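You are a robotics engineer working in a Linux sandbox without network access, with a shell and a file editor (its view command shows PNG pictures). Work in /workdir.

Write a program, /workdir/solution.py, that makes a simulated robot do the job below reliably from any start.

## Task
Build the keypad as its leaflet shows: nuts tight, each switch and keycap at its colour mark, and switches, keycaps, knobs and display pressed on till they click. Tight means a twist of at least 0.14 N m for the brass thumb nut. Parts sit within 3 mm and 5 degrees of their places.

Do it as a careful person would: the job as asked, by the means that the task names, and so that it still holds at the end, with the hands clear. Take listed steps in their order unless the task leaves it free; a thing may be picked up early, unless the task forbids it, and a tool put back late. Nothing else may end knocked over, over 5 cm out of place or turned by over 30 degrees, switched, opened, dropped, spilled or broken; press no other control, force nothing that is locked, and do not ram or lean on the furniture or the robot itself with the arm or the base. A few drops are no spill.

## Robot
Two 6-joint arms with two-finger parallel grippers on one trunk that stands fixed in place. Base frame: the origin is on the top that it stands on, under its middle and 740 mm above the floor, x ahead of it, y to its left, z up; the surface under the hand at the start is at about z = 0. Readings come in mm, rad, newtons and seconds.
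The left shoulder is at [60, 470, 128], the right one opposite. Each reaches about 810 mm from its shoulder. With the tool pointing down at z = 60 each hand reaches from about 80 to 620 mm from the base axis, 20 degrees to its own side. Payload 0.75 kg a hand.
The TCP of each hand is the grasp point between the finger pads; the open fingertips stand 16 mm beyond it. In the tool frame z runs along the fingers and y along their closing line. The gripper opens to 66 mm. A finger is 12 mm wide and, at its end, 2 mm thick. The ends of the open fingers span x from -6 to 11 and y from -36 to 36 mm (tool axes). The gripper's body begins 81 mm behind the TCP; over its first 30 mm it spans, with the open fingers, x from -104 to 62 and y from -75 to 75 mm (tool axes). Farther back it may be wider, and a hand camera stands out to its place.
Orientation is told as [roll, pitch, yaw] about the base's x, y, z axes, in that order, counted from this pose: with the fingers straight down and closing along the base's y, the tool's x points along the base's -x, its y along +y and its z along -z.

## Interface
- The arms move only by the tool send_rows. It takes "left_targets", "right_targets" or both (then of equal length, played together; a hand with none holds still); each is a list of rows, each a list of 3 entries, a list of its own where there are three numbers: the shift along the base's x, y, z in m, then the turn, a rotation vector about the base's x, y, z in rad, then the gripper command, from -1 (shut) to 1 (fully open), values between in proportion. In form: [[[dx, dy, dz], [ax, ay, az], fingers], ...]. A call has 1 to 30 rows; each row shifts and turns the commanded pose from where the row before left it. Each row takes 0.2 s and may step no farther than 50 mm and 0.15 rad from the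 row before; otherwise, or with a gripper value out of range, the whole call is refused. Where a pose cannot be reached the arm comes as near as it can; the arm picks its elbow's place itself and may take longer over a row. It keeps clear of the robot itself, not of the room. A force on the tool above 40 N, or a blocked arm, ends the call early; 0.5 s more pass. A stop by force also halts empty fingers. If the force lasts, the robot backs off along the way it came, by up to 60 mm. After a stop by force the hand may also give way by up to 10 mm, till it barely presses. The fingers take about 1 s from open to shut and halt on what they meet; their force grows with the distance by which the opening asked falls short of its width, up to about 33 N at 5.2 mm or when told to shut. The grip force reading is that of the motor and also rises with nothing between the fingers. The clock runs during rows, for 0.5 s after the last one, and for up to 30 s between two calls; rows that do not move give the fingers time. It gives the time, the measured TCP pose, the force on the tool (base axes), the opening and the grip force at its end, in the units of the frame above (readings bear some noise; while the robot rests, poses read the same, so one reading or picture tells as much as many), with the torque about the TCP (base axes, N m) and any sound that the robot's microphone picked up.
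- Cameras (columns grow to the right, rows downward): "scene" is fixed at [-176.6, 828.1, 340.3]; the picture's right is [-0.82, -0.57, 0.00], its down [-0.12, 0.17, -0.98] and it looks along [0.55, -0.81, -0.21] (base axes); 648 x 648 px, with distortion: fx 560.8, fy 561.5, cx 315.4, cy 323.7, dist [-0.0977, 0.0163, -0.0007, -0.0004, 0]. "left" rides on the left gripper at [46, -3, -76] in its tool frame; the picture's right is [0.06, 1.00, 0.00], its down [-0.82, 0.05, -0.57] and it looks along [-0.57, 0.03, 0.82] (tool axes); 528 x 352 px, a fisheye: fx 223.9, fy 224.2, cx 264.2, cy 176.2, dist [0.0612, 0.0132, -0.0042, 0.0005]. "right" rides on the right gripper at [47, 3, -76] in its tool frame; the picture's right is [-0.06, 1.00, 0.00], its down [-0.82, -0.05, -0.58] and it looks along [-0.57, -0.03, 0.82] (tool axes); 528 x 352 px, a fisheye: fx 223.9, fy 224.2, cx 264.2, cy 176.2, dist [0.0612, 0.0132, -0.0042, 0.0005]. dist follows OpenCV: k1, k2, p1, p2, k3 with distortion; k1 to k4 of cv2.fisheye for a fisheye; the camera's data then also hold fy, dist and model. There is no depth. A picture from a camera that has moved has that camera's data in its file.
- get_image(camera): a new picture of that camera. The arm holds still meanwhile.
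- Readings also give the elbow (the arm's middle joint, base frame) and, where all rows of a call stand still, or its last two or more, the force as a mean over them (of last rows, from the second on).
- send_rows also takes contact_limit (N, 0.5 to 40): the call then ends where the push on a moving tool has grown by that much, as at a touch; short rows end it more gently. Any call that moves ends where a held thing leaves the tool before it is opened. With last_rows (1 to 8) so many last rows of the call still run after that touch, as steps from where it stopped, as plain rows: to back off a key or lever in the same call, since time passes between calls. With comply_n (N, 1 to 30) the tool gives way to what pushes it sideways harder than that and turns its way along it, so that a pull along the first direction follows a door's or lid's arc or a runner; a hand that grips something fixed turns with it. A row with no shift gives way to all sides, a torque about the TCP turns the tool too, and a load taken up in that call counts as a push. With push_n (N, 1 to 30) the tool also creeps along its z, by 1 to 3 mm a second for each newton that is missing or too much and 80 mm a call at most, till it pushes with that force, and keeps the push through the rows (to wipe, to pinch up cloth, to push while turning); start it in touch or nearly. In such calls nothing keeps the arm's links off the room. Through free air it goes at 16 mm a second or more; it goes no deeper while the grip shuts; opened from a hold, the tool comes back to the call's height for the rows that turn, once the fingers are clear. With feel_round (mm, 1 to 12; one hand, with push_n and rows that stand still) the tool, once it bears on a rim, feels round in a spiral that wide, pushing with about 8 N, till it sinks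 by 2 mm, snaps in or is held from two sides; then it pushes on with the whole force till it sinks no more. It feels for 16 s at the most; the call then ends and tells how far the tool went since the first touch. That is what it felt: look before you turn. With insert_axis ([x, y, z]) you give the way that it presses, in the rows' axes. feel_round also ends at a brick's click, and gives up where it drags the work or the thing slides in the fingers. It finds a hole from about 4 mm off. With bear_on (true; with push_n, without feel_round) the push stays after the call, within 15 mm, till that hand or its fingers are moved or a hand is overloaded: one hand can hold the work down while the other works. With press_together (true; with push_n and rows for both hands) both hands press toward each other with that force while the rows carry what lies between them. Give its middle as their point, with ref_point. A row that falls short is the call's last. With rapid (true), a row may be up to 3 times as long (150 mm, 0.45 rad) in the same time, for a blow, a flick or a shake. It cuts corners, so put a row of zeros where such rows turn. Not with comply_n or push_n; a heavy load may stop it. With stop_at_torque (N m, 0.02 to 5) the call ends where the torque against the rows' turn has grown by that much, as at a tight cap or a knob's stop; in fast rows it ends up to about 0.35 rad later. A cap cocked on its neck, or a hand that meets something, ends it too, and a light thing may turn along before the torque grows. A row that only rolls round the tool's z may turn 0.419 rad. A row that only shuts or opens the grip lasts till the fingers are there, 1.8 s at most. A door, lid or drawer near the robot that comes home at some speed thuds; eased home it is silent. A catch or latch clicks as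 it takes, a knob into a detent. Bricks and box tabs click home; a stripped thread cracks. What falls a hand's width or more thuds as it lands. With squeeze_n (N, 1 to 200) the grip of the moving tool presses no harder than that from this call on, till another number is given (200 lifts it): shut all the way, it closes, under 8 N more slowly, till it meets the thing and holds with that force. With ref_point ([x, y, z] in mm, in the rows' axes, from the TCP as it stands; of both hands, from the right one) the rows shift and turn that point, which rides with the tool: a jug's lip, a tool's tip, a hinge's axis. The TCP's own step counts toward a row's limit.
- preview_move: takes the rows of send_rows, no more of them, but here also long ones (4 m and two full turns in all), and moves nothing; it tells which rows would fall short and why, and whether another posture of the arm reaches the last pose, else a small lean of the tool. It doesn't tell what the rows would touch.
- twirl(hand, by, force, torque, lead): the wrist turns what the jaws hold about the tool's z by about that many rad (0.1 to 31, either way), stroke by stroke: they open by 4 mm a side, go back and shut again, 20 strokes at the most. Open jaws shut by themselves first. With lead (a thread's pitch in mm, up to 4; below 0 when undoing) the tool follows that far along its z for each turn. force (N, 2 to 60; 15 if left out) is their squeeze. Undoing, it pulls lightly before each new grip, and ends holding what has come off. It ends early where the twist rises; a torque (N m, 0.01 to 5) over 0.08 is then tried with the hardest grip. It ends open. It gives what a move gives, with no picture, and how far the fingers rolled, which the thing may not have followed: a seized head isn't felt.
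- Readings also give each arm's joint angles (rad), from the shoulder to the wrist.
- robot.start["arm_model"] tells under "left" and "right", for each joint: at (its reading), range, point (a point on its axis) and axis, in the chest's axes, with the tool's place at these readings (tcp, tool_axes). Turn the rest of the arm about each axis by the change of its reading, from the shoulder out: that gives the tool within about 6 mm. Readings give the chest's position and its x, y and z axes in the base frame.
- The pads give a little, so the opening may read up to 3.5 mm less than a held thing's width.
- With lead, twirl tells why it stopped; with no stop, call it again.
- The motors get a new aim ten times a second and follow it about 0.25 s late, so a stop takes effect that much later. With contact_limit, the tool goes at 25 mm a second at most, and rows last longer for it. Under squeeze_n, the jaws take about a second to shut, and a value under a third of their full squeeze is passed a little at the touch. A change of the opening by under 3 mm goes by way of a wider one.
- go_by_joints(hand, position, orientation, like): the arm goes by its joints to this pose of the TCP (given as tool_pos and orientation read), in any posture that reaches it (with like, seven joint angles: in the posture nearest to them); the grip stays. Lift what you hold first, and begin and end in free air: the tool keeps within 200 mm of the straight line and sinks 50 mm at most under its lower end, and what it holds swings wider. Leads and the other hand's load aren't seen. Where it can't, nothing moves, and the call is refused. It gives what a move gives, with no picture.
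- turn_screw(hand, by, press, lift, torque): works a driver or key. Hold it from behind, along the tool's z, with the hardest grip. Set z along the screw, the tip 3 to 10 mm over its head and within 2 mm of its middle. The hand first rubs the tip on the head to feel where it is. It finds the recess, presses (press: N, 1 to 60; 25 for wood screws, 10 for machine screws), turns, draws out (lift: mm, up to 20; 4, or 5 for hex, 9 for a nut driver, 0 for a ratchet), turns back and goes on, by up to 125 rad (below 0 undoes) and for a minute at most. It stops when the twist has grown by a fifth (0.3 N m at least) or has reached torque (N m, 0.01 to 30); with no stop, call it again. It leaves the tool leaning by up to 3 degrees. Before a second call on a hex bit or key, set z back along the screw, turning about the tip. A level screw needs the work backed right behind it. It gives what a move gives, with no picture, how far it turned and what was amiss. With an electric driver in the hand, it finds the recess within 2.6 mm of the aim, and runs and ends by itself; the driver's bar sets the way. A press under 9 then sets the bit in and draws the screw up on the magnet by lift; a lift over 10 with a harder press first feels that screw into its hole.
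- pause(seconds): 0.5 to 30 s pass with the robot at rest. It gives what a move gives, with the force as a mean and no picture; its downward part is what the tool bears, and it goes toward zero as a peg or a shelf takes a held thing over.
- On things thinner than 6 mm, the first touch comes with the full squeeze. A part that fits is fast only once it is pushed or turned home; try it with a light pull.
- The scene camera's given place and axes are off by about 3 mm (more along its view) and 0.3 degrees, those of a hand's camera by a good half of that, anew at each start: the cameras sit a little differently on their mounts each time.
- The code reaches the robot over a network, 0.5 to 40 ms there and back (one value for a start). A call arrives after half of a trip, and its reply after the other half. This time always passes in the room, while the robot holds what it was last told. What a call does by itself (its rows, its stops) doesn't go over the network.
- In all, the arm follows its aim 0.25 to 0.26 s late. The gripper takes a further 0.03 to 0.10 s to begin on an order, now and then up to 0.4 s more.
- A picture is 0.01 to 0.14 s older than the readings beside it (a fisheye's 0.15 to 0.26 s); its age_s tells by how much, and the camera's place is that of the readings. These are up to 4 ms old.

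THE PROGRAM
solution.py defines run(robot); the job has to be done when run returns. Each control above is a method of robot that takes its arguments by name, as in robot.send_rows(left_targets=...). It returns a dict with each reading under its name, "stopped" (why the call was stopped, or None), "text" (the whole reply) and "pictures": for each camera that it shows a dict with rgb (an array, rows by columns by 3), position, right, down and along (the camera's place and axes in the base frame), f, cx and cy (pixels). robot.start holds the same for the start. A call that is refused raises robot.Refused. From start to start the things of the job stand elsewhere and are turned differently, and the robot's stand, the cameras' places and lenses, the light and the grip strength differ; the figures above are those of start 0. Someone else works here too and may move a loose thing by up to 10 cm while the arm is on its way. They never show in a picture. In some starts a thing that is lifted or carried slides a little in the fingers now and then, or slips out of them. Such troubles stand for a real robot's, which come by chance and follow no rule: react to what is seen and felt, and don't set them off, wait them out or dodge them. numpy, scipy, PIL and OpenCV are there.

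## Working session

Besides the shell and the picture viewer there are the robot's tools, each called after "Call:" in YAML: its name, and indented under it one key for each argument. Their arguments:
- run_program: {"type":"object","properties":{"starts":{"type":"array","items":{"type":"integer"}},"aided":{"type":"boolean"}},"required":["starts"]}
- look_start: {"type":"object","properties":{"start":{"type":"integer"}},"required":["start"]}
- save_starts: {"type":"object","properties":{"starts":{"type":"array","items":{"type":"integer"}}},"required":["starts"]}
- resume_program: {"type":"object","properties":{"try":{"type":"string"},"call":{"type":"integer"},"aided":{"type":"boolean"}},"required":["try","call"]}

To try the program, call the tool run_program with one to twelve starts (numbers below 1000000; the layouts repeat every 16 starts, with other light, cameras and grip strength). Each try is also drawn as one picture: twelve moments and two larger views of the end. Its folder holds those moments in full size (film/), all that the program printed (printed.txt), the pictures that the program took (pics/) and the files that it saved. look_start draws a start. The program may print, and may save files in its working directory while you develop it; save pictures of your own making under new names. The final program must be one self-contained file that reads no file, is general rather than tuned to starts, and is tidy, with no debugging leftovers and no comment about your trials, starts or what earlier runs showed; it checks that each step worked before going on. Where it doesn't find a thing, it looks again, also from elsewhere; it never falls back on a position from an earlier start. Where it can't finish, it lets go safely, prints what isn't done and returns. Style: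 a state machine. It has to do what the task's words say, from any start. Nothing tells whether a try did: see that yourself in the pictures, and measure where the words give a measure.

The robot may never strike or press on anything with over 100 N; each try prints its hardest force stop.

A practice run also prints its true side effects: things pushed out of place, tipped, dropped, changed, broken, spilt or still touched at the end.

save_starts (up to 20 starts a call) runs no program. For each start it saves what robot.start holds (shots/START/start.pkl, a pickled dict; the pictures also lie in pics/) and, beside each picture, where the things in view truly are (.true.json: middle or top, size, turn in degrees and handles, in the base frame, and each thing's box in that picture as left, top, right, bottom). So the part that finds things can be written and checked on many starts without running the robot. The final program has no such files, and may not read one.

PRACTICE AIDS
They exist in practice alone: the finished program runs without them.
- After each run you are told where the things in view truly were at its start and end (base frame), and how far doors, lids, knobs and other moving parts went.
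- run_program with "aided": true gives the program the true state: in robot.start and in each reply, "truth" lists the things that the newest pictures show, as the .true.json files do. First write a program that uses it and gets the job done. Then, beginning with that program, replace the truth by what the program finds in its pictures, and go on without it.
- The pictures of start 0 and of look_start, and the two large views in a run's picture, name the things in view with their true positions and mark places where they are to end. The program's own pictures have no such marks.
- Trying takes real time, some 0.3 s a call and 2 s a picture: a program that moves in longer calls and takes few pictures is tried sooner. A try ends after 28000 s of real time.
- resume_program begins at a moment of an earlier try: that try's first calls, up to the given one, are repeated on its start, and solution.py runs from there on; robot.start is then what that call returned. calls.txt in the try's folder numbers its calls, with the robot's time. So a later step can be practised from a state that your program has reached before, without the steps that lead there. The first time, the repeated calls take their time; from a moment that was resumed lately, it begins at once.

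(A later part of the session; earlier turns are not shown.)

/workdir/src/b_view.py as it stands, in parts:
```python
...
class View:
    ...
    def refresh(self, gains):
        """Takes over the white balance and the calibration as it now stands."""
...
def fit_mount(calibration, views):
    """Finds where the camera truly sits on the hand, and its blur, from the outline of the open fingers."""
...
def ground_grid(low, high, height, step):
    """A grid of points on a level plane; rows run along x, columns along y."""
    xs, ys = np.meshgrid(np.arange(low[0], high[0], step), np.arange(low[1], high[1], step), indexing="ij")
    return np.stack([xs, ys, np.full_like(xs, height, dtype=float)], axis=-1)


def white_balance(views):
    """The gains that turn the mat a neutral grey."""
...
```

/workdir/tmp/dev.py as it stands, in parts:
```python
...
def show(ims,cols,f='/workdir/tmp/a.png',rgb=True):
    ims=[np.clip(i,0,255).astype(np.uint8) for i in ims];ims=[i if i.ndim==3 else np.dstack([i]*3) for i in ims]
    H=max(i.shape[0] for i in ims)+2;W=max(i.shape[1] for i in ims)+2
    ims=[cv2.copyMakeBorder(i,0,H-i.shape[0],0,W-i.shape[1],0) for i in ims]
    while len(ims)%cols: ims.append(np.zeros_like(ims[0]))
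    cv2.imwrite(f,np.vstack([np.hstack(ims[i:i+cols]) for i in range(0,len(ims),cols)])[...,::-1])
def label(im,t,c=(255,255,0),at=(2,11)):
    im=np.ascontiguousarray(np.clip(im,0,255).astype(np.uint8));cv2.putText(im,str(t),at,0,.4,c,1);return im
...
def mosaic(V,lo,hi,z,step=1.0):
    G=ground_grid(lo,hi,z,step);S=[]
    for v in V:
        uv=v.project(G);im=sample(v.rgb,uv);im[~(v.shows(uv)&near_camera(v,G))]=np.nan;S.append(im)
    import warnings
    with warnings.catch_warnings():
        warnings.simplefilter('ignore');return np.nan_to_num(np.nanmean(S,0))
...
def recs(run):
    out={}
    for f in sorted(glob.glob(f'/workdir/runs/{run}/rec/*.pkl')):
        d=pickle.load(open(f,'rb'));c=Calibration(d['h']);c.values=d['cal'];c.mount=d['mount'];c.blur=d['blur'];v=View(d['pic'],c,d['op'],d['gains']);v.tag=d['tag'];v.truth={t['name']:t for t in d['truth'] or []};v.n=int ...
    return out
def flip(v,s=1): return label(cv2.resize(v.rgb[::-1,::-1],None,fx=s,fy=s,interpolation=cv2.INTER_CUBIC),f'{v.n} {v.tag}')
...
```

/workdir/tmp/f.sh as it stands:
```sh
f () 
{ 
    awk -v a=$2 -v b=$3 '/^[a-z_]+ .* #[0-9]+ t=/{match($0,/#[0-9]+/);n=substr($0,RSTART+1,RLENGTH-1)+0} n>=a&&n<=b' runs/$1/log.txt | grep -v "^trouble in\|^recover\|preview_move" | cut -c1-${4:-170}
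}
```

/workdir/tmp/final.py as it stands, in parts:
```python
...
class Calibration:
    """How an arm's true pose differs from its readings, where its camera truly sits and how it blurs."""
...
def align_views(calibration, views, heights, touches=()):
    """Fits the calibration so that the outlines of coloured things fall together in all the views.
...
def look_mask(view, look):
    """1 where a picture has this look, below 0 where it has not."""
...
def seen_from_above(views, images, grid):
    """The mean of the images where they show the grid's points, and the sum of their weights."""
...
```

```bash
cd /workdir; cat src/b_view.py | sed -n 1,166p; cat > tmp/v1.py <<'E'
exec(open('/workdir/tmp/dev.py').read())
X=recs('028_start37');V=[v for v in X.values() if v.calibration.side=='right' and v.n<60]
c=Calibration('right');
for v in V: v.calibration=c
fit_mount(c,V);g=white_balance(V)
for v in V: v.refresh(g)
align_views(c,V,COLOUR_HEIGHTS['right'])
for v in V: v.refresh(g)
pickle.dump((c.values,c.mount,c.blur,g),open('tmp/c37.pkl','wb'))
grid=ground_grid(BENCH[0],BENCH[1],21,2.)
ims=[mosaic(V,BENCH[0],BENCH[1],21,2.)]+[127+127*seen_from_above(V,[look_mask(v,l) for v in V],grid)[0] for l in('dark','orange')]
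show([i[::-1,::-1] for i in ims]+[flip(V[4]),flip(V[3]),flip(V[5])],3)
E
python3 tmp/v1.py
```

```text
# ---------------------------------------------------------------- pictures

FINGERTIP = 16.2      # how far the fingertips stand beyond the TCP
FINGER_MIDDLE = 3.5   # the tool x of the middle of the fingertips
# The outline of the +y finger as its camera sees it, y counted from the pad.
FINGER_OUTLINE = np.array([(13.67, 13.44, -10), (8.46, 2, 16.16), (8.46, 0, 16.16), (-1.35, 0, 16.16),
                           (-23.81, 6.31, -45)])
FINGER_ROOT = np.array([(-25, 5, -62), (-30, 6, -80), (-30, 70, -80), (21, 70, -50), (20.5, 40, -35), (19, 14, -33),
                        (18, 18, -22)])
MAT_GREY = 140.0
MAT_TOP = 8.0


def sample(image, pixels):
    pixels = np.atleast_2d(pixels).astype(np.float32)
    grid = pixels if pixels.ndim == 3 else pixels[None]
    values = cv2.remap(image, grid, None, cv2.INTER_LINEAR, borderMode=cv2.BORDER_REPLICATE)
    return values if pixels.ndim == 3 else values[0]


def trace(corners, step=4.0, margin=0.0):
    """Points along a line through the corners, and the line's direction at each."""
    points, directions = [], []
    for start, end in zip(corners[:-1], corners[1:]):
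        length = np.linalg.norm(end - start)
        if length > 2 * margin:
            along = np.linspace(margin, length - margin, max(2, int(length / step)))
            points.append(start + np.outer(along / length, end - start))
            directions.append(np.tile((end - start) / length, (len(along), 1)))
    return np.vstack(points), np.vstack(directions)


def find_edges(score, pixels, normals, reach):
    """For each pixel: how far along its normal the score falls most steeply, and by how much."""
    steps = np.arange(-reach - 1.5, reach + 1.51, 0.5)
    profile = sample(score, pixels[:, None] + normals[:, None] * steps[None, :, None])
    fall, steps = profile[:, :-4] - profile[:, 4:], steps[2:-2]
    best = 1 + np.argmax((fall * (1 - 0.3 * (steps / reach) ** 2))[:, 1:-1], axis=1)
    before, peak, after = (fall[np.arange(len(pixels)), best + k] for k in (-1, 0, 1))
    shift = np.clip(0.5 * (before - after) / np.minimum(before - 2 * peak + after, -1e-6), -1, 1)
    return steps[best] + 0.5 * shift, peak


class View:
    """A picture of a hand camera, with the arm's joints and opening at that moment."""

    def __init__(self, picture, calibration, opening, gains=(1, 1, 1)):
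        self.calibration, self.opening = calibration, opening
        self.raw = np.asarray(picture["rgb"], np.uint8)
        self.focal = np.array([picture["f"], picture["fy"]])
        self.centre = np.array([picture["cx"], picture["cy"]])
        self.bend = np.array(picture["dist"][:4], float)
        camera = pose(picture["position"])
        camera[:3, :3] = Rotation.from_matrix(np.array([picture[k] for k in ("right", "down", "along")]).T).as_matrix()
        self.joints = joints_for(calibration.side, camera @ inverse(MOUNTS[calibration.side]))
        self.refresh(gains)

    def refresh(self, gains):
        """Takes over the white balance and the calibration as it now stands."""
        self.rgb = self.raw * np.asarray(gains, np.float32)
        self.tool = self.calibration.true_pose(self.joints)
        self.camera = self.tool @ self.calibration.mount
        self.blur = self.calibration.blur
        self.free = self._free_pixels()
        self.scores = {}

    def _free_pixels(self):
        """1 where the picture shows the room, 0 on the fingers and outside the lens."""
        free = np.zeros(self.raw.shape[:2], np.uint8)
        cv2.circle(free, tuple(int(c) for c in self.centre), 250, 1, -1)
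        free[[0, 1, -2, -1]] = 0
        outline = np.vstack([FINGER_OUTLINE, FINGER_ROOT, FINGER_OUTLINE[:1]])
        fingers = np.zeros_like(free)
        for sign in (1, -1):
            points = trace((outline + (0, self.opening / 2, 0)) * (1, sign, 1))[0]
            pixels = self.project(points, self.calibration.mount)
            cv2.fillPoly(fingers, [np.round(pixels * 8).astype(np.int32)], 1, shift=3)
        return (free & (1 - cv2.dilate(fingers, np.ones((3, 3), np.uint8)))).astype(np.float32)

    def blank(self, points, margin=3):
        """Leaves out the pixels of a thing in the hand."""
        hull = cv2.convexHull(np.round(self.project(points)).astype(np.int32))
        covered = cv2.fillConvexPoly(np.zeros(self.free.shape, np.uint8), hull, 1)
        self.free = self.free * (1 - cv2.dilate(covered, np.ones((2 * margin + 1, 2 * margin + 1), np.uint8)))

    def in_tool(self):
        """The same picture with the tool's frame for its world."""
        view = copy(self)
        view.tool, view.camera = np.eye(4), self.calibration.mount
        return view

    def _bent(self, angle):
        (k1, k2, k3, k4), power = self.bend, angle * angle
        return angle * (1 + power * (k1 + power * (k2 + power * (k3 + power * k4))))

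    def project(self, points, camera=None):
        camera = self.camera if camera is None else camera
        local = (points - camera[:3, 3]) @ camera[:3, :3]
        aside = np.hypot(local[..., 0], local[..., 1]) + 1e-9
        stretch = self._bent(np.minimum(np.arctan2(aside, local[..., 2]), 1.6)) / aside
        return self.centre + self.focal * local[..., :2] * stretch[..., None]

    def rays(self, pixels):
        """The direction of each pixel in the camera's own axes."""
        flat = (np.asarray(pixels, float) - self.centre) / self.focal
        radius = np.linalg.norm(flat, axis=-1, keepdims=True) + 1e-9
        angles = np.linspace(0, 1.5, 300)
        angle = np.interp(radius, self._bent(angles), angles)
        return np.concatenate([flat / radius * np.sin(angle), np.cos(angle)], axis=-1)

    def on_plane(self, rays, height, camera=None):
        """Where rays of this camera meet a level plane."""
        camera = self.camera if camera is None else camera
        rays = rays @ camera[:3, :3].T
        return camera[:3, 3] + rays * ((height - camera[2, 3]) / np.minimum(rays[..., 2], -0.05))[..., None]

    def shows(self, pixels):
        return sample(self.free, pixels) > 0.99

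    def edge_normals(self, points, directions, camera=None):
        """The pixels of points on edges, and unit normals toward the right of each edge's run."""
        pixels = self.project(points, camera)
        run = unit(self.project(points + 0.1 * directions, camera) - pixels)
        return pixels, np.c_[-run[:, 1], run[:, 0]]


def fit_mount(calibration, views):
    """Finds where the camera truly sits on the hand, and its blur, from the outline of the open fingers."""
    view = views[0]
    darkness = -np.percentile([v.raw.max(axis=2) for v in views], 60, axis=0).astype(np.float32)
    opening = np.mean([v.opening for v in views])
    points, directions = trace(FINGER_OUTLINE + (0, opening / 2, 0), step=1.5, margin=2.5)
    points, directions = np.vstack([points, points * (1, -1, 1)]), np.vstack([directions, directions * (-1, 1, -1)])
    nominal, shift = MOUNTS[calibration.side], np.zeros(6)
    for reach in (12, 12, 8, 5, 3, 2, 2):
        pixels, normals = view.edge_normals(points, directions, nudged(nominal, shift))
        offsets, strength = find_edges(darkness, pixels, normals, reach)
        found = pixels + normals * offsets[:, None]

        def errors(values):
            return np.sum((view.project(points, nudged(nominal, values)) - found) * normals, axis=1)[strength > 15]

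        here, slopes = jacobian(errors, shift, [0.01] * 3 + [1e-4] * 3)
        shift = shift + robust_step(slopes, here, reach / 3, shift, [1.7] * 3 + [0.002] * 3)
    calibration.mount = nudged(nominal, shift)
    contrast = sample(darkness, found - 4 * normals) - sample(darkness, found + 4 * normals)
    sharpness = np.median((strength / np.maximum(contrast, 1))[contrast > 40])
    calibration.blur = float(np.clip(1 / ndtri(0.5 + min(sharpness, 0.95) / 2) + 0.15, 0.7, 2.5))


def ground_grid(low, high, height, step):
    """A grid of points on a level plane; rows run along x, columns along y."""
    xs, ys = np.meshgrid(np.arange(low[0], high[0], step), np.arange(low[1], high[1], step), indexing="ij")
    return np.stack([xs, ys, np.full_like(xs, height, dtype=float)], axis=-1)


def white_balance(views):
    """The gains that turn the mat a neutral grey."""
    points, colours = ground_grid((260, -380), (440, 380), MAT_TOP, 6.0).reshape(-1, 3), []
    for view in views:
        pixels = view.project(points[np.linalg.norm(points - view.camera[:3, 3], axis=1) < 300])
        if len(pixels):
            colours.append(sample(view.raw, pixels)[view.shows(pixels)])
    return MAT_GREY / np.median(np.vstack(colours), axis=0)
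  aligned right 0.72 [ 0.   -0.93  0.69  2.81  0.11  2.34  0.72  0.06  0.03 -0.01] [-0.4  2.   1.9  1.7  0.4 -0.4 -4.2] touches [] -> []
```

View /workdir/tmp/a.png

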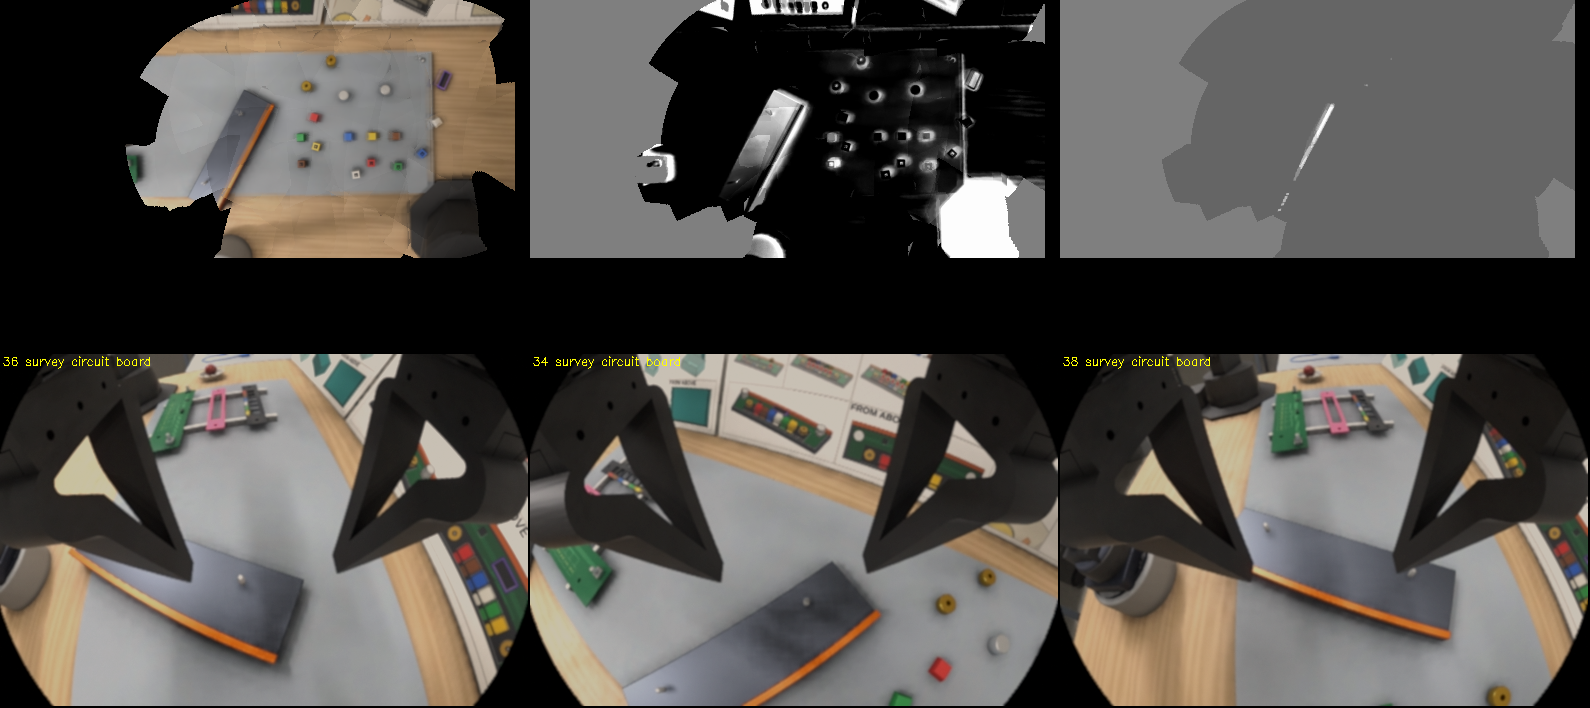

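```bash
cd /workdir; cat > tmp/k.sh <<'E'
k(){ run=$1; pat=$2; g=$3; for d in runs/${run}_start*; do echo == ${d#*start}; awk -v p="$pat" '/^[a-z_]+ .* #[0-9]+ t=/{on=($0 ~ p)} on' $d/log.txt | grep -E "$g" | grep -vE "^[a-z_]+ .* #[0-9]+ t=|^trouble" | sed 's/send_rows//; s/(right hand)//; s/the commanded pose is now.*//' | cut -c1-${4:-150}; done; }
E
. tmp/k.sh; k 028 "nut" "on stud|twists|TROUBLE|stopped|DONE|on seat|heard" 130 | grep -v "^== \(37\|41\|43\|45\|46\|47\)"
```

```text
== 32
  on stud [-0.4  0.5  4.9]
  #515  {'stop_at_torque': 0.1} | stopped in row 13 : the torque grew by the amount asked; 
  on seat 1.06 [-0.  0.] brass
    twists [0.24] idle 0.02
    twists [0.19] idle 0.02
DONE brass nut failures 0
== 34
  on stud [-0.   0.4  4.2]
  #461  {'stop_at_torque': 0.1} | stopped in row 8 : the torque grew by the amount asked; 
  on seat 0.94 [ 0. -0.] brass
    twists [0.01 0.17 0.17 0.04 0.15] idle 0.05
    twists [0.03 0.17 0.17 0.08 0.12] idle 0.05
    twists [0.09 0.14 0.19 0.13 0.18] idle 0.05
    twists [0.09 0.12 0.17 0.13 0.15] idle 0.05
    twists [0.14 0.06 0.24] idle 0.05
DONE brass nut failures 0
  on stud [-0.4 -0.6  4.6]
  #749  {'stop_at_torque': 0.1} | stopped in row 5 : the held thing left the tool; 
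  on seat 0.97 [-0. -0.] brass
    twists [0.05 0.13 0.2 ] idle 0.02
    twists [0.16 0.01 0.24] idle 0.02
DONE brass nut failures 0
== 35
  on stud [-0.2  0.3  4.5]
  #449  {'stop_at_torque': 0.1} | stopped in row 7 : the torque grew by the amount asked; 
  on seat 0.98 [ 0. -0.] brass
    twists [0.15 0.06 0.1  0.23] idle 0.00
    twists [0.19 0.16 0.07 0.22] idle 0.00
DONE brass nut failures 0
== 36
  on stud [ 0.1 -0.9  1.9]
  on seat 1.00 [-0.  0.] brass
    twists [ 0.01  0.03  0.01 -0.02 -0.01] idle 0.05
    twists [ 0.01  0.02 -0.01 -0.02 -0.01] idle 0.05
  #697  {'stop_at_torque': 0.1} | stopped in row 5 : the torque grew by the amount asked; 
  on seat 1.01 [ 0.6 -0. ] brass
    twists [0.06 0.19] idle 0.06
    twists [0.   0.21] idle 0.06
DONE brass nut failures 1
== 39
TROUBLE the brass nut is not where it had been 
  on stud [-0.  -0.3  4.8]
  #445  {'stop_at_torque': 0.1} | stopped in row 5 : the held thing left the tool; 
  on seat 0.87 [0.6 0.5] brass
    twists [0.02 0.02 0.   0.04 0.01] idle 0.04
    twists [ 0.03 -0.01  0.03  0.01  0.03] idle 0.04
  #486  {'stop_at_torque': 0.1} | stopped in row 4 : the torque grew by the amount asked; 
  on seat 0.92 [0.6 0.5] brass
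    twists [0.15 0.23] idle 0.03
    twists [0.06 0.23] idle 0.03
DONE brass nut failures 1
  on stud [ 0.2 -0.1  4.5]
  #759  {'stop_at_torque': 0.1} | stopped in row 7 : the held thing left the tool; 
  on seat 0.99 [0.  0.6] brass
    twists [ 0.13 -0.04  0.17  0.23] idle 0.04
    twists [0.21] idle 0.04
DONE brass nut failures 0
== 40
  on stud [ 0.1 -0.5  2.3]
  #475  {'stop_at_torque': 0.1} | stopped in row 9 : the torque grew by the amount asked; 
  on seat 0.99 [-0.6  0. ] brass
    twists [ 0.07 -0.02  0.11  0.17  0.05] idle 0.04
    twists [ 0.1  -0.03  0.11  0.16  0.08] idle 0.04
    twists [0.15 0.02 0.11 0.15 0.02] idle 0.04
    twists [0.1  0.11 0.1  0.24] idle 0.04
DONE brass nut failures 0
```

```bash
cd /workdir; . tmp/k.sh; k 028 " (switch|cap|display) #" "pressed|felt round|top press|TROUBLE|pop|DONE|on seat|set down|first touch" 110 | grep -v "^== \(37\|41\|43\|45\|46\)" | tr '\n' '|' | sed 's/|==/\n==/g; s/|DONE/ DONE/g; s/failures \([0-9]\)|/f\1\n   /g; s/  */ /g'
```

```text
== 32| set down [ 271.1 -285.8 8. ] [ 0.2 0. -90. ] tool [ 273.5 -286. 25.7] [0. 0. 0.]| set down [ 236.2 -214.1 8. ] [0. 0.1 0. ] tool [ 237.5 -214. 30.5] [0. 0. 0.]| set down [ 315. -153.9 14.6] [ 0. -78.4 0. ] tool [ 317.5 -154. 25.7] [ 0. 31.5 0. ]| set down [ 315.5 -154.1 10.9] [ 0. -28.4 0. ] tool [ 317.5 -154. 29. ] [ 0. 31.5 0. ]| pressed True [-0.2 0.2 1. ]| on seat 0.99 [-0. 0.] brown DONE brown switch f2
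 pressed True [-2.7 -0.2 -3.3]| on seat 0.87 [-0. -0.] brown DONE brown cap f0
 pressed False [-0.1 1.6 4.6]| #568 | the right tool went since the first touch: [-1.3, -2.2, -4.0] heard: snap stopped in row 22 : it sa| felt round True [ 0.2 -0.4 0.6]| on seat 1.10 [ 0.6 -0. ] yellow DONE yellow switch f0
 pressed True [ 0.5 -0.1 1. ]| on seat 1.04 [ 0.6 -0. ] yellow DONE yellow cap f0
 pressed True [-1.1 0. 1.3]| on seat 1.10 [ 0. -0.] purple DONE purple display failures 0
== 34| pressed True [-0.4 0.7 0.4]| on seat 0.94 [-0.6 0. ] brown DONE brown switch f0
 pressed True [-0.3 -0.2 1. ]| on seat 0.88 [-0. -0.] brown DONE brown cap f0
 set down [ 284.5 -214. 8. ] [ 0. -0.2 0. ] tool [ 290.8 -214. 27. ] [ 0. 20.1 0. ]| pressed True [-0.5 -0.2 0.1]| on seat 0.93 [-0.6 0. ] blue DONE blue switch f1
 pressed True [-0.7 0.1 0.7]| on seat 0.96 [-0.6 0. ] blue DONE blue cap f0
 pressed True [-1.1 0.3 0.4]| on seat 1.07 [0. 0.5] purple DONE purple display failures 0
== 35| set down [ 355.8 -166.1 8. ] [ 0. -0.1 0. ] tool [ 357.5 -166. 29. ] [0. 0. 0.]| pressed True [-0.4 0.3 0.6]| on seat 0.98 [-0.6 0. ] brown DONE brown switch f0
 pressed True [-0.1 0.7 0.8]| on seat 0.89 [-0.6 0. ] brown DONE brown cap f0
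 pressed True [0.1 1.2 1.2]| on seat 1.01 [0. 0.5] white DONE white switch f0
 set down [ 353.7 -225.7 8.2] [-0. 1. 0.] tool [ 356.7 -226. 26.9] [ 0. -2.9 0. ]| pressed True [0.2 1.1 1.8]| #602 | heard: pop, pop| top press True [0. 0.6 3.8]| on seat 0.59 [-3.3 0.7] white DONE white cap f1
 set down [ 354. -225.9 8.2] [ 1.4 0. -90. ] tool [ 359.9 -226. 25. ] [0. 8.6 0. ]| pressed True [-0.2 -0.4 0.5]| on seat 1.08 [-0. -0.5] purple DONE purple display failures 1
== 36|TROUBLE the right arm was stopped on its way: stopped in row 5 : the held thing left the tool; | set down [ 369.3 -286.3 13.8] [ 0. -65.1 0. ] tool [ 378. -286. 29.8] [ 0. 34.4 0. ]| set down [ 368.3 -286.1 8.9] [ 0. -8.1 0. ] tool [ 377.5 -286. 29.4] [ 0. 31.5 0. ]|TROUBLE the right arm was stopped on its way: stopped in row 20 : the held thing left the tool; | set down [ 279.1 -225.9 14. ] [ 0. -68.4 0. ] tool [ 281.5 -226. 25.5] [ 0. 31.5 0. ]
== 39| set down [ 273.1 -274.2 8. ] [0. 0.1 0. ] tool [ 273.5 -274. 31.2] [0. 0. 0.]| set down [ 258.9 -190. 8. ] [ 0. -0.2 0. ] tool [ 266.8 -190. 26.1] [ 0. 20.1 0. ]| pressed True [-0.1 0.6 0.6]| on seat 0.98 [-0.5 0.6] brown DONE brown switch f1
 pressed True [-0.4 0. 1.8]| on seat 0.92 [-0. -0.] brown DONE brown cap f0
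 pressed True [ 0.9 0.5 -0.3]| on seat 0.96 [ 0. -0.] white DONE white switch f0
 pressed True [0.8 0.2 0.7]| #605 | heard: pop, pop| top press True [-0. -0.3 5. ]| on seat 0.54 [-2.7 0.1] white DONE white cap f0
 TROUBLE the purple display had to be searched for anew | pressed True [0.3 0.7 0.5]| on seat 1.03 [ 0.5 -0. ] purple DONE purple display failures 1
== 40|TROUBLE the brown switch had to be searched for anew | set down [ 346.5 -197.5 16.1] [-180. 86. -60.] tool [ 346.6 -198. 25.9] [ 0. -45.8 120. ]| set down [ 347. -190.2 9.9] [ 0. -18.4 0. ] tool [ 353.5 -190. 26.6] [ 0. 31.5 0. ]| pressed True [ 0.5 -0.3 1.5]| on seat 1.02 [-0. 0.] brown DONE brown switch f3
 pressed False [ 0.7 -0.7 0.5]| #406 | the right tool went since the first touch: [1.9, -0.9, -2.9] heard: snap stopped in row 30 : it san| felt round True [-1.4 -0.9 -2. ]| on seat 0.95 [-0. -0.5] brown DONE brown cap f0
 TROUBLE the case was not where it had been | pressed True [ 0.7 -0.5 0.3]| on seat 0.94 [ 0.6 -0. ] white DONE white switch f1
 #633 | heard: pop| pressed True [ 0.5 -0.3 2.5]| on seat 0.87 [ 0.6 -0. ] white DONE white cap f0
 pressed True [0.8 0.8 0.9]| on seat 1.09 [0.6 0.5] purple DONE purple display failures 0
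== 47| pressed False [0.2 0.8 2.2]| top press True [ 0.2 -0.1 -0.1]| on seat 0.89 [-0. -0.] white DONE white switch f0
 
```

```bash
cd /workdir; . tmp/f.sh; f 028_start35 545 625 190 | grep -v "felt after"; echo; f 028_start39 575 622 190; echo; f 028_start40 606 645 190
```

```text
find_part white cap #546 t=1082 cpu=136 wall=1721
  inspect ('cap', 'white') [ 287. -421.   11.] [549, 552] {'capwhi': np.float64(0.95)} [ 287.2 -418.3    7.7] [ 41.   12.6 -13. ]
pick_part white cap #552 t=1094 cpu=142 wall=1742
  grip cost 1.24 direct False gap 33.0 [ 289.2 -425.7   23.9] [ 14.6 -30.2  69.6]
  pre #555 [ 287.1 -418.1    8.6] [ 16.5 -40.5  65.4] 0.62
  pre #557 [ 287.3 -417.9    9.2] [ 15.2 -43.9  64.8] 0.59
  shut 16.6 off [-0.04 -0.8  -0.25 -0.   -0.   -0.01]
set_part_down white cap #561 t=1118 cpu=144 wall=1769
  hold #563 loose [ 1.3  0.3  1.1  0.  13.9 -0. ] 0.38 taken [1.3 0.3 1.1] 0.38 at [ 3.9  0.3 18.6]
  set down [ 353.7 -225.7    8.2] [-0.  1.  0.] tool [ 356.7 -226.    26.9] [ 0.  -2.9  0. ]
  awkward 0.08 goal None None
find_part white cap #572 t=1143 cpu=148 wall=1803
  inspect ('cap', 'white') [ 354. -227.   12.] [574, 576] {'knogre': 0.65, 'capwhi': np.float64(0.93)} [ 354.4 -226.6    7. ] [  4.4   0.7 -89.9]
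pick_part white cap #576 t=1150 cpu=153 wall=1817
  grip cost 0.00 direct True gap 33.0 [ 354.4 -230.1   27.7] [  0.    0.  -89.9]
  pre #579 [ 353.6 -227.     8. ] [  0.    0.  -89.3] 0.87
  pre #581 [ 353.5 -227.     8. ] [  0.    0.  -89.3] 0.82
  shut 16.0 off [-0.43 -0.56 -0.25  0.01  0.   -0.  ]
check_hold white cap #586 t=1179 cpu=155 wall=1854
  hold #588 loose [-0.9  0.1  1.7 -0.   2.1  0.1] 0.54 taken [-0.5  0.2  0. ] 0.50 at [ 2.6  0.2 19.4]
align_part white cap #588 t=1182 cpu=156 wall=1862
  case #590 [307.5 -10.5   8.6] [ -0.1  -0.2 -27.6] by [ 0.3  1.  -0. ] 0.79 0.77 [153  36] [188  42]
  case #593 [307.5 -10.4   8.5] [ -0.2  -0.3 -27.7] by [ 0.   0.1 -0.2] 0.83 0.80 [312  76] [370  90]
  hover miss [0.1 0.1 0.3 0.1 0.  0.1]
press_part white cap #593 t=1193 cpu=156 wall=1881
  #599 send_rows  | heard: snap
    press lightly 10.9 1.7/0 5.1/-1 6.7/1 6.9/4 7.0/8 8.0/11
  pressed True [0.2 1.1 1.8]
  #602 send_rows  | heard: pop, pop
press_from_above white cap #602 t=1204 cpu=156 wall=1901
  #610 send_rows  | heard: snap
    press lightly 0.0 2.4/-1 4.6/-0 6.7/-0 9.0/-1 11.6/-1 13.6/5
  top press True [0.  0.6 3.8]
check_part white cap #613 t=1219 cpu=156 wall=1918
  case #615 [307.5 -10.7   8.7] [ -0.1  -0.2 -27.6] by [ 0.1 -0.3  0.2] 0.85 0.83 [194  52] [224  58]
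  on seat 0.59 [-3.3  0.7] white
DONE white cap failures 1
  awkward 0.07 goal None None
find_part purple display #615 t=1220 cpu=157 wall=1921
  inspect ('display', 'purple') [ 464. -427.    9.] [617, 620] {'dispur': 1.0} [ 464.4 -425.2    4.8] [15.8 -8.3 27.5]
pick_part purple display #620 t=1236 cpu=160 wall=1942
  grip cost 1.16 direct False gap 52.5 [ 461.7 -425.6   22.7] [ -8.3  -5.8 118.4]
  pre #623 [ 464.4 -425.3    4.8] [15.1 -8.2 27.5] 1.02
  pre #625 [ 464.5 -425.4    4.8] [13.8 -7.9 27.6] 1.00
  shut 37.1 off [ 0.32 -0.04 -0.17  0.    0.    0.  ]

check_part grey knob #576 t=1087 cpu=140 wall=1806
  case #578 [314.6 -23.1   9.4] [  0.1   0.  -34.5] by [-0.1 -1.   0.3] 0.66 0.64 [90 43] [131  62]
  on seat 0.81 [-0.  -0.6] grey
DONE grey knob failures 0
  awkward 0.13 goal None None
find_part white cap #578 t=1088 cpu=140 wall=1809
  inspect ('cap', 'white') [ 334. -401.   13.] [580] {'capwhi': 0.91, 'nutbra': 0.52} [ 333.6 -400.5    8. ] [ 0.   0.  -1.6]
pick_part white cap #580 t=1093 cpu=141 wall=1816
  grip cost 0.00 direct True gap 33.0 [ 337.1 -400.6   27.7] [ 0.   0.  -1.6]
  pre #583 [ 332.5 -400.1    8. ] [ 0.  0. -2.] 0.86
  pre #585 [ 332.1 -400.1    8. ] [ 0.   0.  -2.3] 0.67
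  shut 16.4 off [-0.56 -0.91 -0.78  0.01  0.   -0.  ]
check_hold white cap #590 t=1113 cpu=142 wall=1844
  hold #592 loose [-2.  -0.   1.1 -0.1  1.4  0.1] 0.53 taken [-1.7  0.   0. ] 0.50 at [ 1.2  0.  18.9]
align_part white cap #592 t=1117 cpu=143 wall=1852
  case #594 [313.7 -22.9  10.2] [  0.2   0.3 -34. ] by [-0.9 -0.3  0.8] 0.75 0.80 [150  40] [196  45]
  case #597 [313.7 -22.8  10.5] [  0.3   0.5 -34.2] by [-0.1  0.1  0.3] 0.77 0.85 [304  88] [389  98]
  hover miss [ 0.3  0.3  0.5  0.1 -0.3 -0.2]
press_part white cap #597 t=1127 cpu=144 wall=1873
  #602 send_rows  | heard: snap
    press lightly 10.8 2.2/0 5.8/1 7.5/1 7.9/5 8.9/10
  pressed True [0.8 0.2 0.7]
  #605 send_rows  | heard: pop, pop
press_from_above white cap #605 t=1137 cpu=144 wall=1890
  #614 send_rows  | heard: snap
    press lightly 0.0 2.1/2 5.2/1 6.8/1 9.0/1 12.3/0 13.3/4 14.0/10
  top press True [-0.  -0.3  5. ]
check_part white cap #617 t=1153 cpu=144 wall=1912
  case #619 [313.5 -22.7  10.5] [  0.2   0.4 -34.1] by [-0.2 -0.1 -0. ] 0.72 0.75 [166  47] [225  58]
  on seat 0.54 [-2.7  0.1] white
DONE white cap failures 0
  awkward 0.18 goal None None
find_part purple display #619 t=1154 cpu=144 wall=1915
  inspect ('display', 'purple') [ 397. -210.   12.] [621, 623] {'dispur': 0.47} [ 411.9 -229.    10.5] [  94.4    1.2 -135.9]

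check_part grey knob #607 t=1229 cpu=187 wall=2063
  case #609 [298.7 -13.5   8. ] [  0.    0.  144.9] by [-0.1  0.9 -0.3] 0.68 0.40 [90 22] [128  50]
  on seat 0.85 [0. 0.] grey
DONE grey knob failures 0
  awkward 0.17 goal None None
find_part white cap #609 t=1231 cpu=187 wall=2066
  inspect ('cap', 'white') [ 289. -417.   11.] [612, 615] {'nutbra': 0.51, 'swiwhi': np.float64(0.68), 'capwhi': np.float64(0.94)} [ 288.8 -417.2    6.8] [  1.3  -0.3 -54.1]
pick_part white cap #615 t=1242 cpu=192 wall=2087
  grip cost 0.00 direct True gap 33.0 [ 290.8 -420.    27.7] [  0.    0.  -54.1]
  pre #618 [ 288.5 -417.4    8. ] [  0.    0.  -54.3] 0.91
  pre #621 [ 288.8 -417.1    8. ] [  0.    0.  -54.6] 0.81
  shut 16.4 off [-0.28 -0.98 -0.48  0.    0.01 -0.01]
check_hold white cap #627 t=1274 cpu=194 wall=2120
  hold #630 loose [-0.8 -0.1  1.7 -0.  -2.9  0. ] 0.49 taken [ 0.3 -0.2  0. ] 0.46 at [ 3.5 -0.2 19.2]
align_part white cap #630 t=1281 cpu=194 wall=2131
  case #632 [298.5 -13.5   9.6] [  0.1   0.3 144.8] by [0.2 0.1 1.6] 0.75 0.35 [141  17] [182  43]
  #633 send_rows  | heard: pop
  case #637 [298.3 -13.9   9.1] [  0.2   0.5 144.7] by [-0.   0.4 -0.5] 0.68 0.59 [251  55] [365  88]
  hover miss [ 0.8 -0.7 -0.4 -0.2  0.1  0.1]
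  hover miss [-0.6  0.3 -0.1 -0.1 -0.1  0.1]
press_part white cap #640 t=1308 cpu=195 wall=2168
  #644 send_rows  | heard: snap
    press lightly 11.4 2.8/-0 4.6/1 6.9/4 7.6/4
  pressed True [ 0.5 -0.3  2.5]
```

```bash
cd /workdir; sed -n 594,604p runs/028_start35/calls.txt | cut -c1-260; grep -l "pop" runs/*/log.txt runs/*/printed.txt; cat > tmp/v1.py <<'E'
exec(open('/workdir/tmp/dev.py').read())
V=recs('028_start35');W=recs('028_start39');X=recs('028_start40')
def c(v): return label(cv2.resize(v.rgb[::-1,::-1][110:290,160:370],None,fx=2.2,fy=2.2,interpolation=cv2.INTER_CUBIC),f'{v.n} {v.tag}')
print([n for n in X if n>636])
show([c(V[n]) for n in (590,593,615)]+[c(W[n]) for n in (594,597,619)]+[c(X[n]) for n in (632,637,[n for n in X if n>644][0])],3)
E
python3 tmp/v1.py
```

```text
594 1194.5 s send_rows
595 1195.7 s send_rows
596 1196.8 s send_rows
597 1198.0 s send_rows
598 1199.1 s send_rows
599 1200.3 s send_rows
600 1201.0 s send_rows
601 1202.2 s send_rows
602 1203.7 s send_rows
603 1204.9 s send_rows
604 1207.9 s send_rows
runs/018_start2/log.txt
runs/028_start35/log.txt
runs/028_start39/log.txt
runs/028_start40/log.txt
[637, 649, 651, 654, 656, 665, 667, 671, 681]
```

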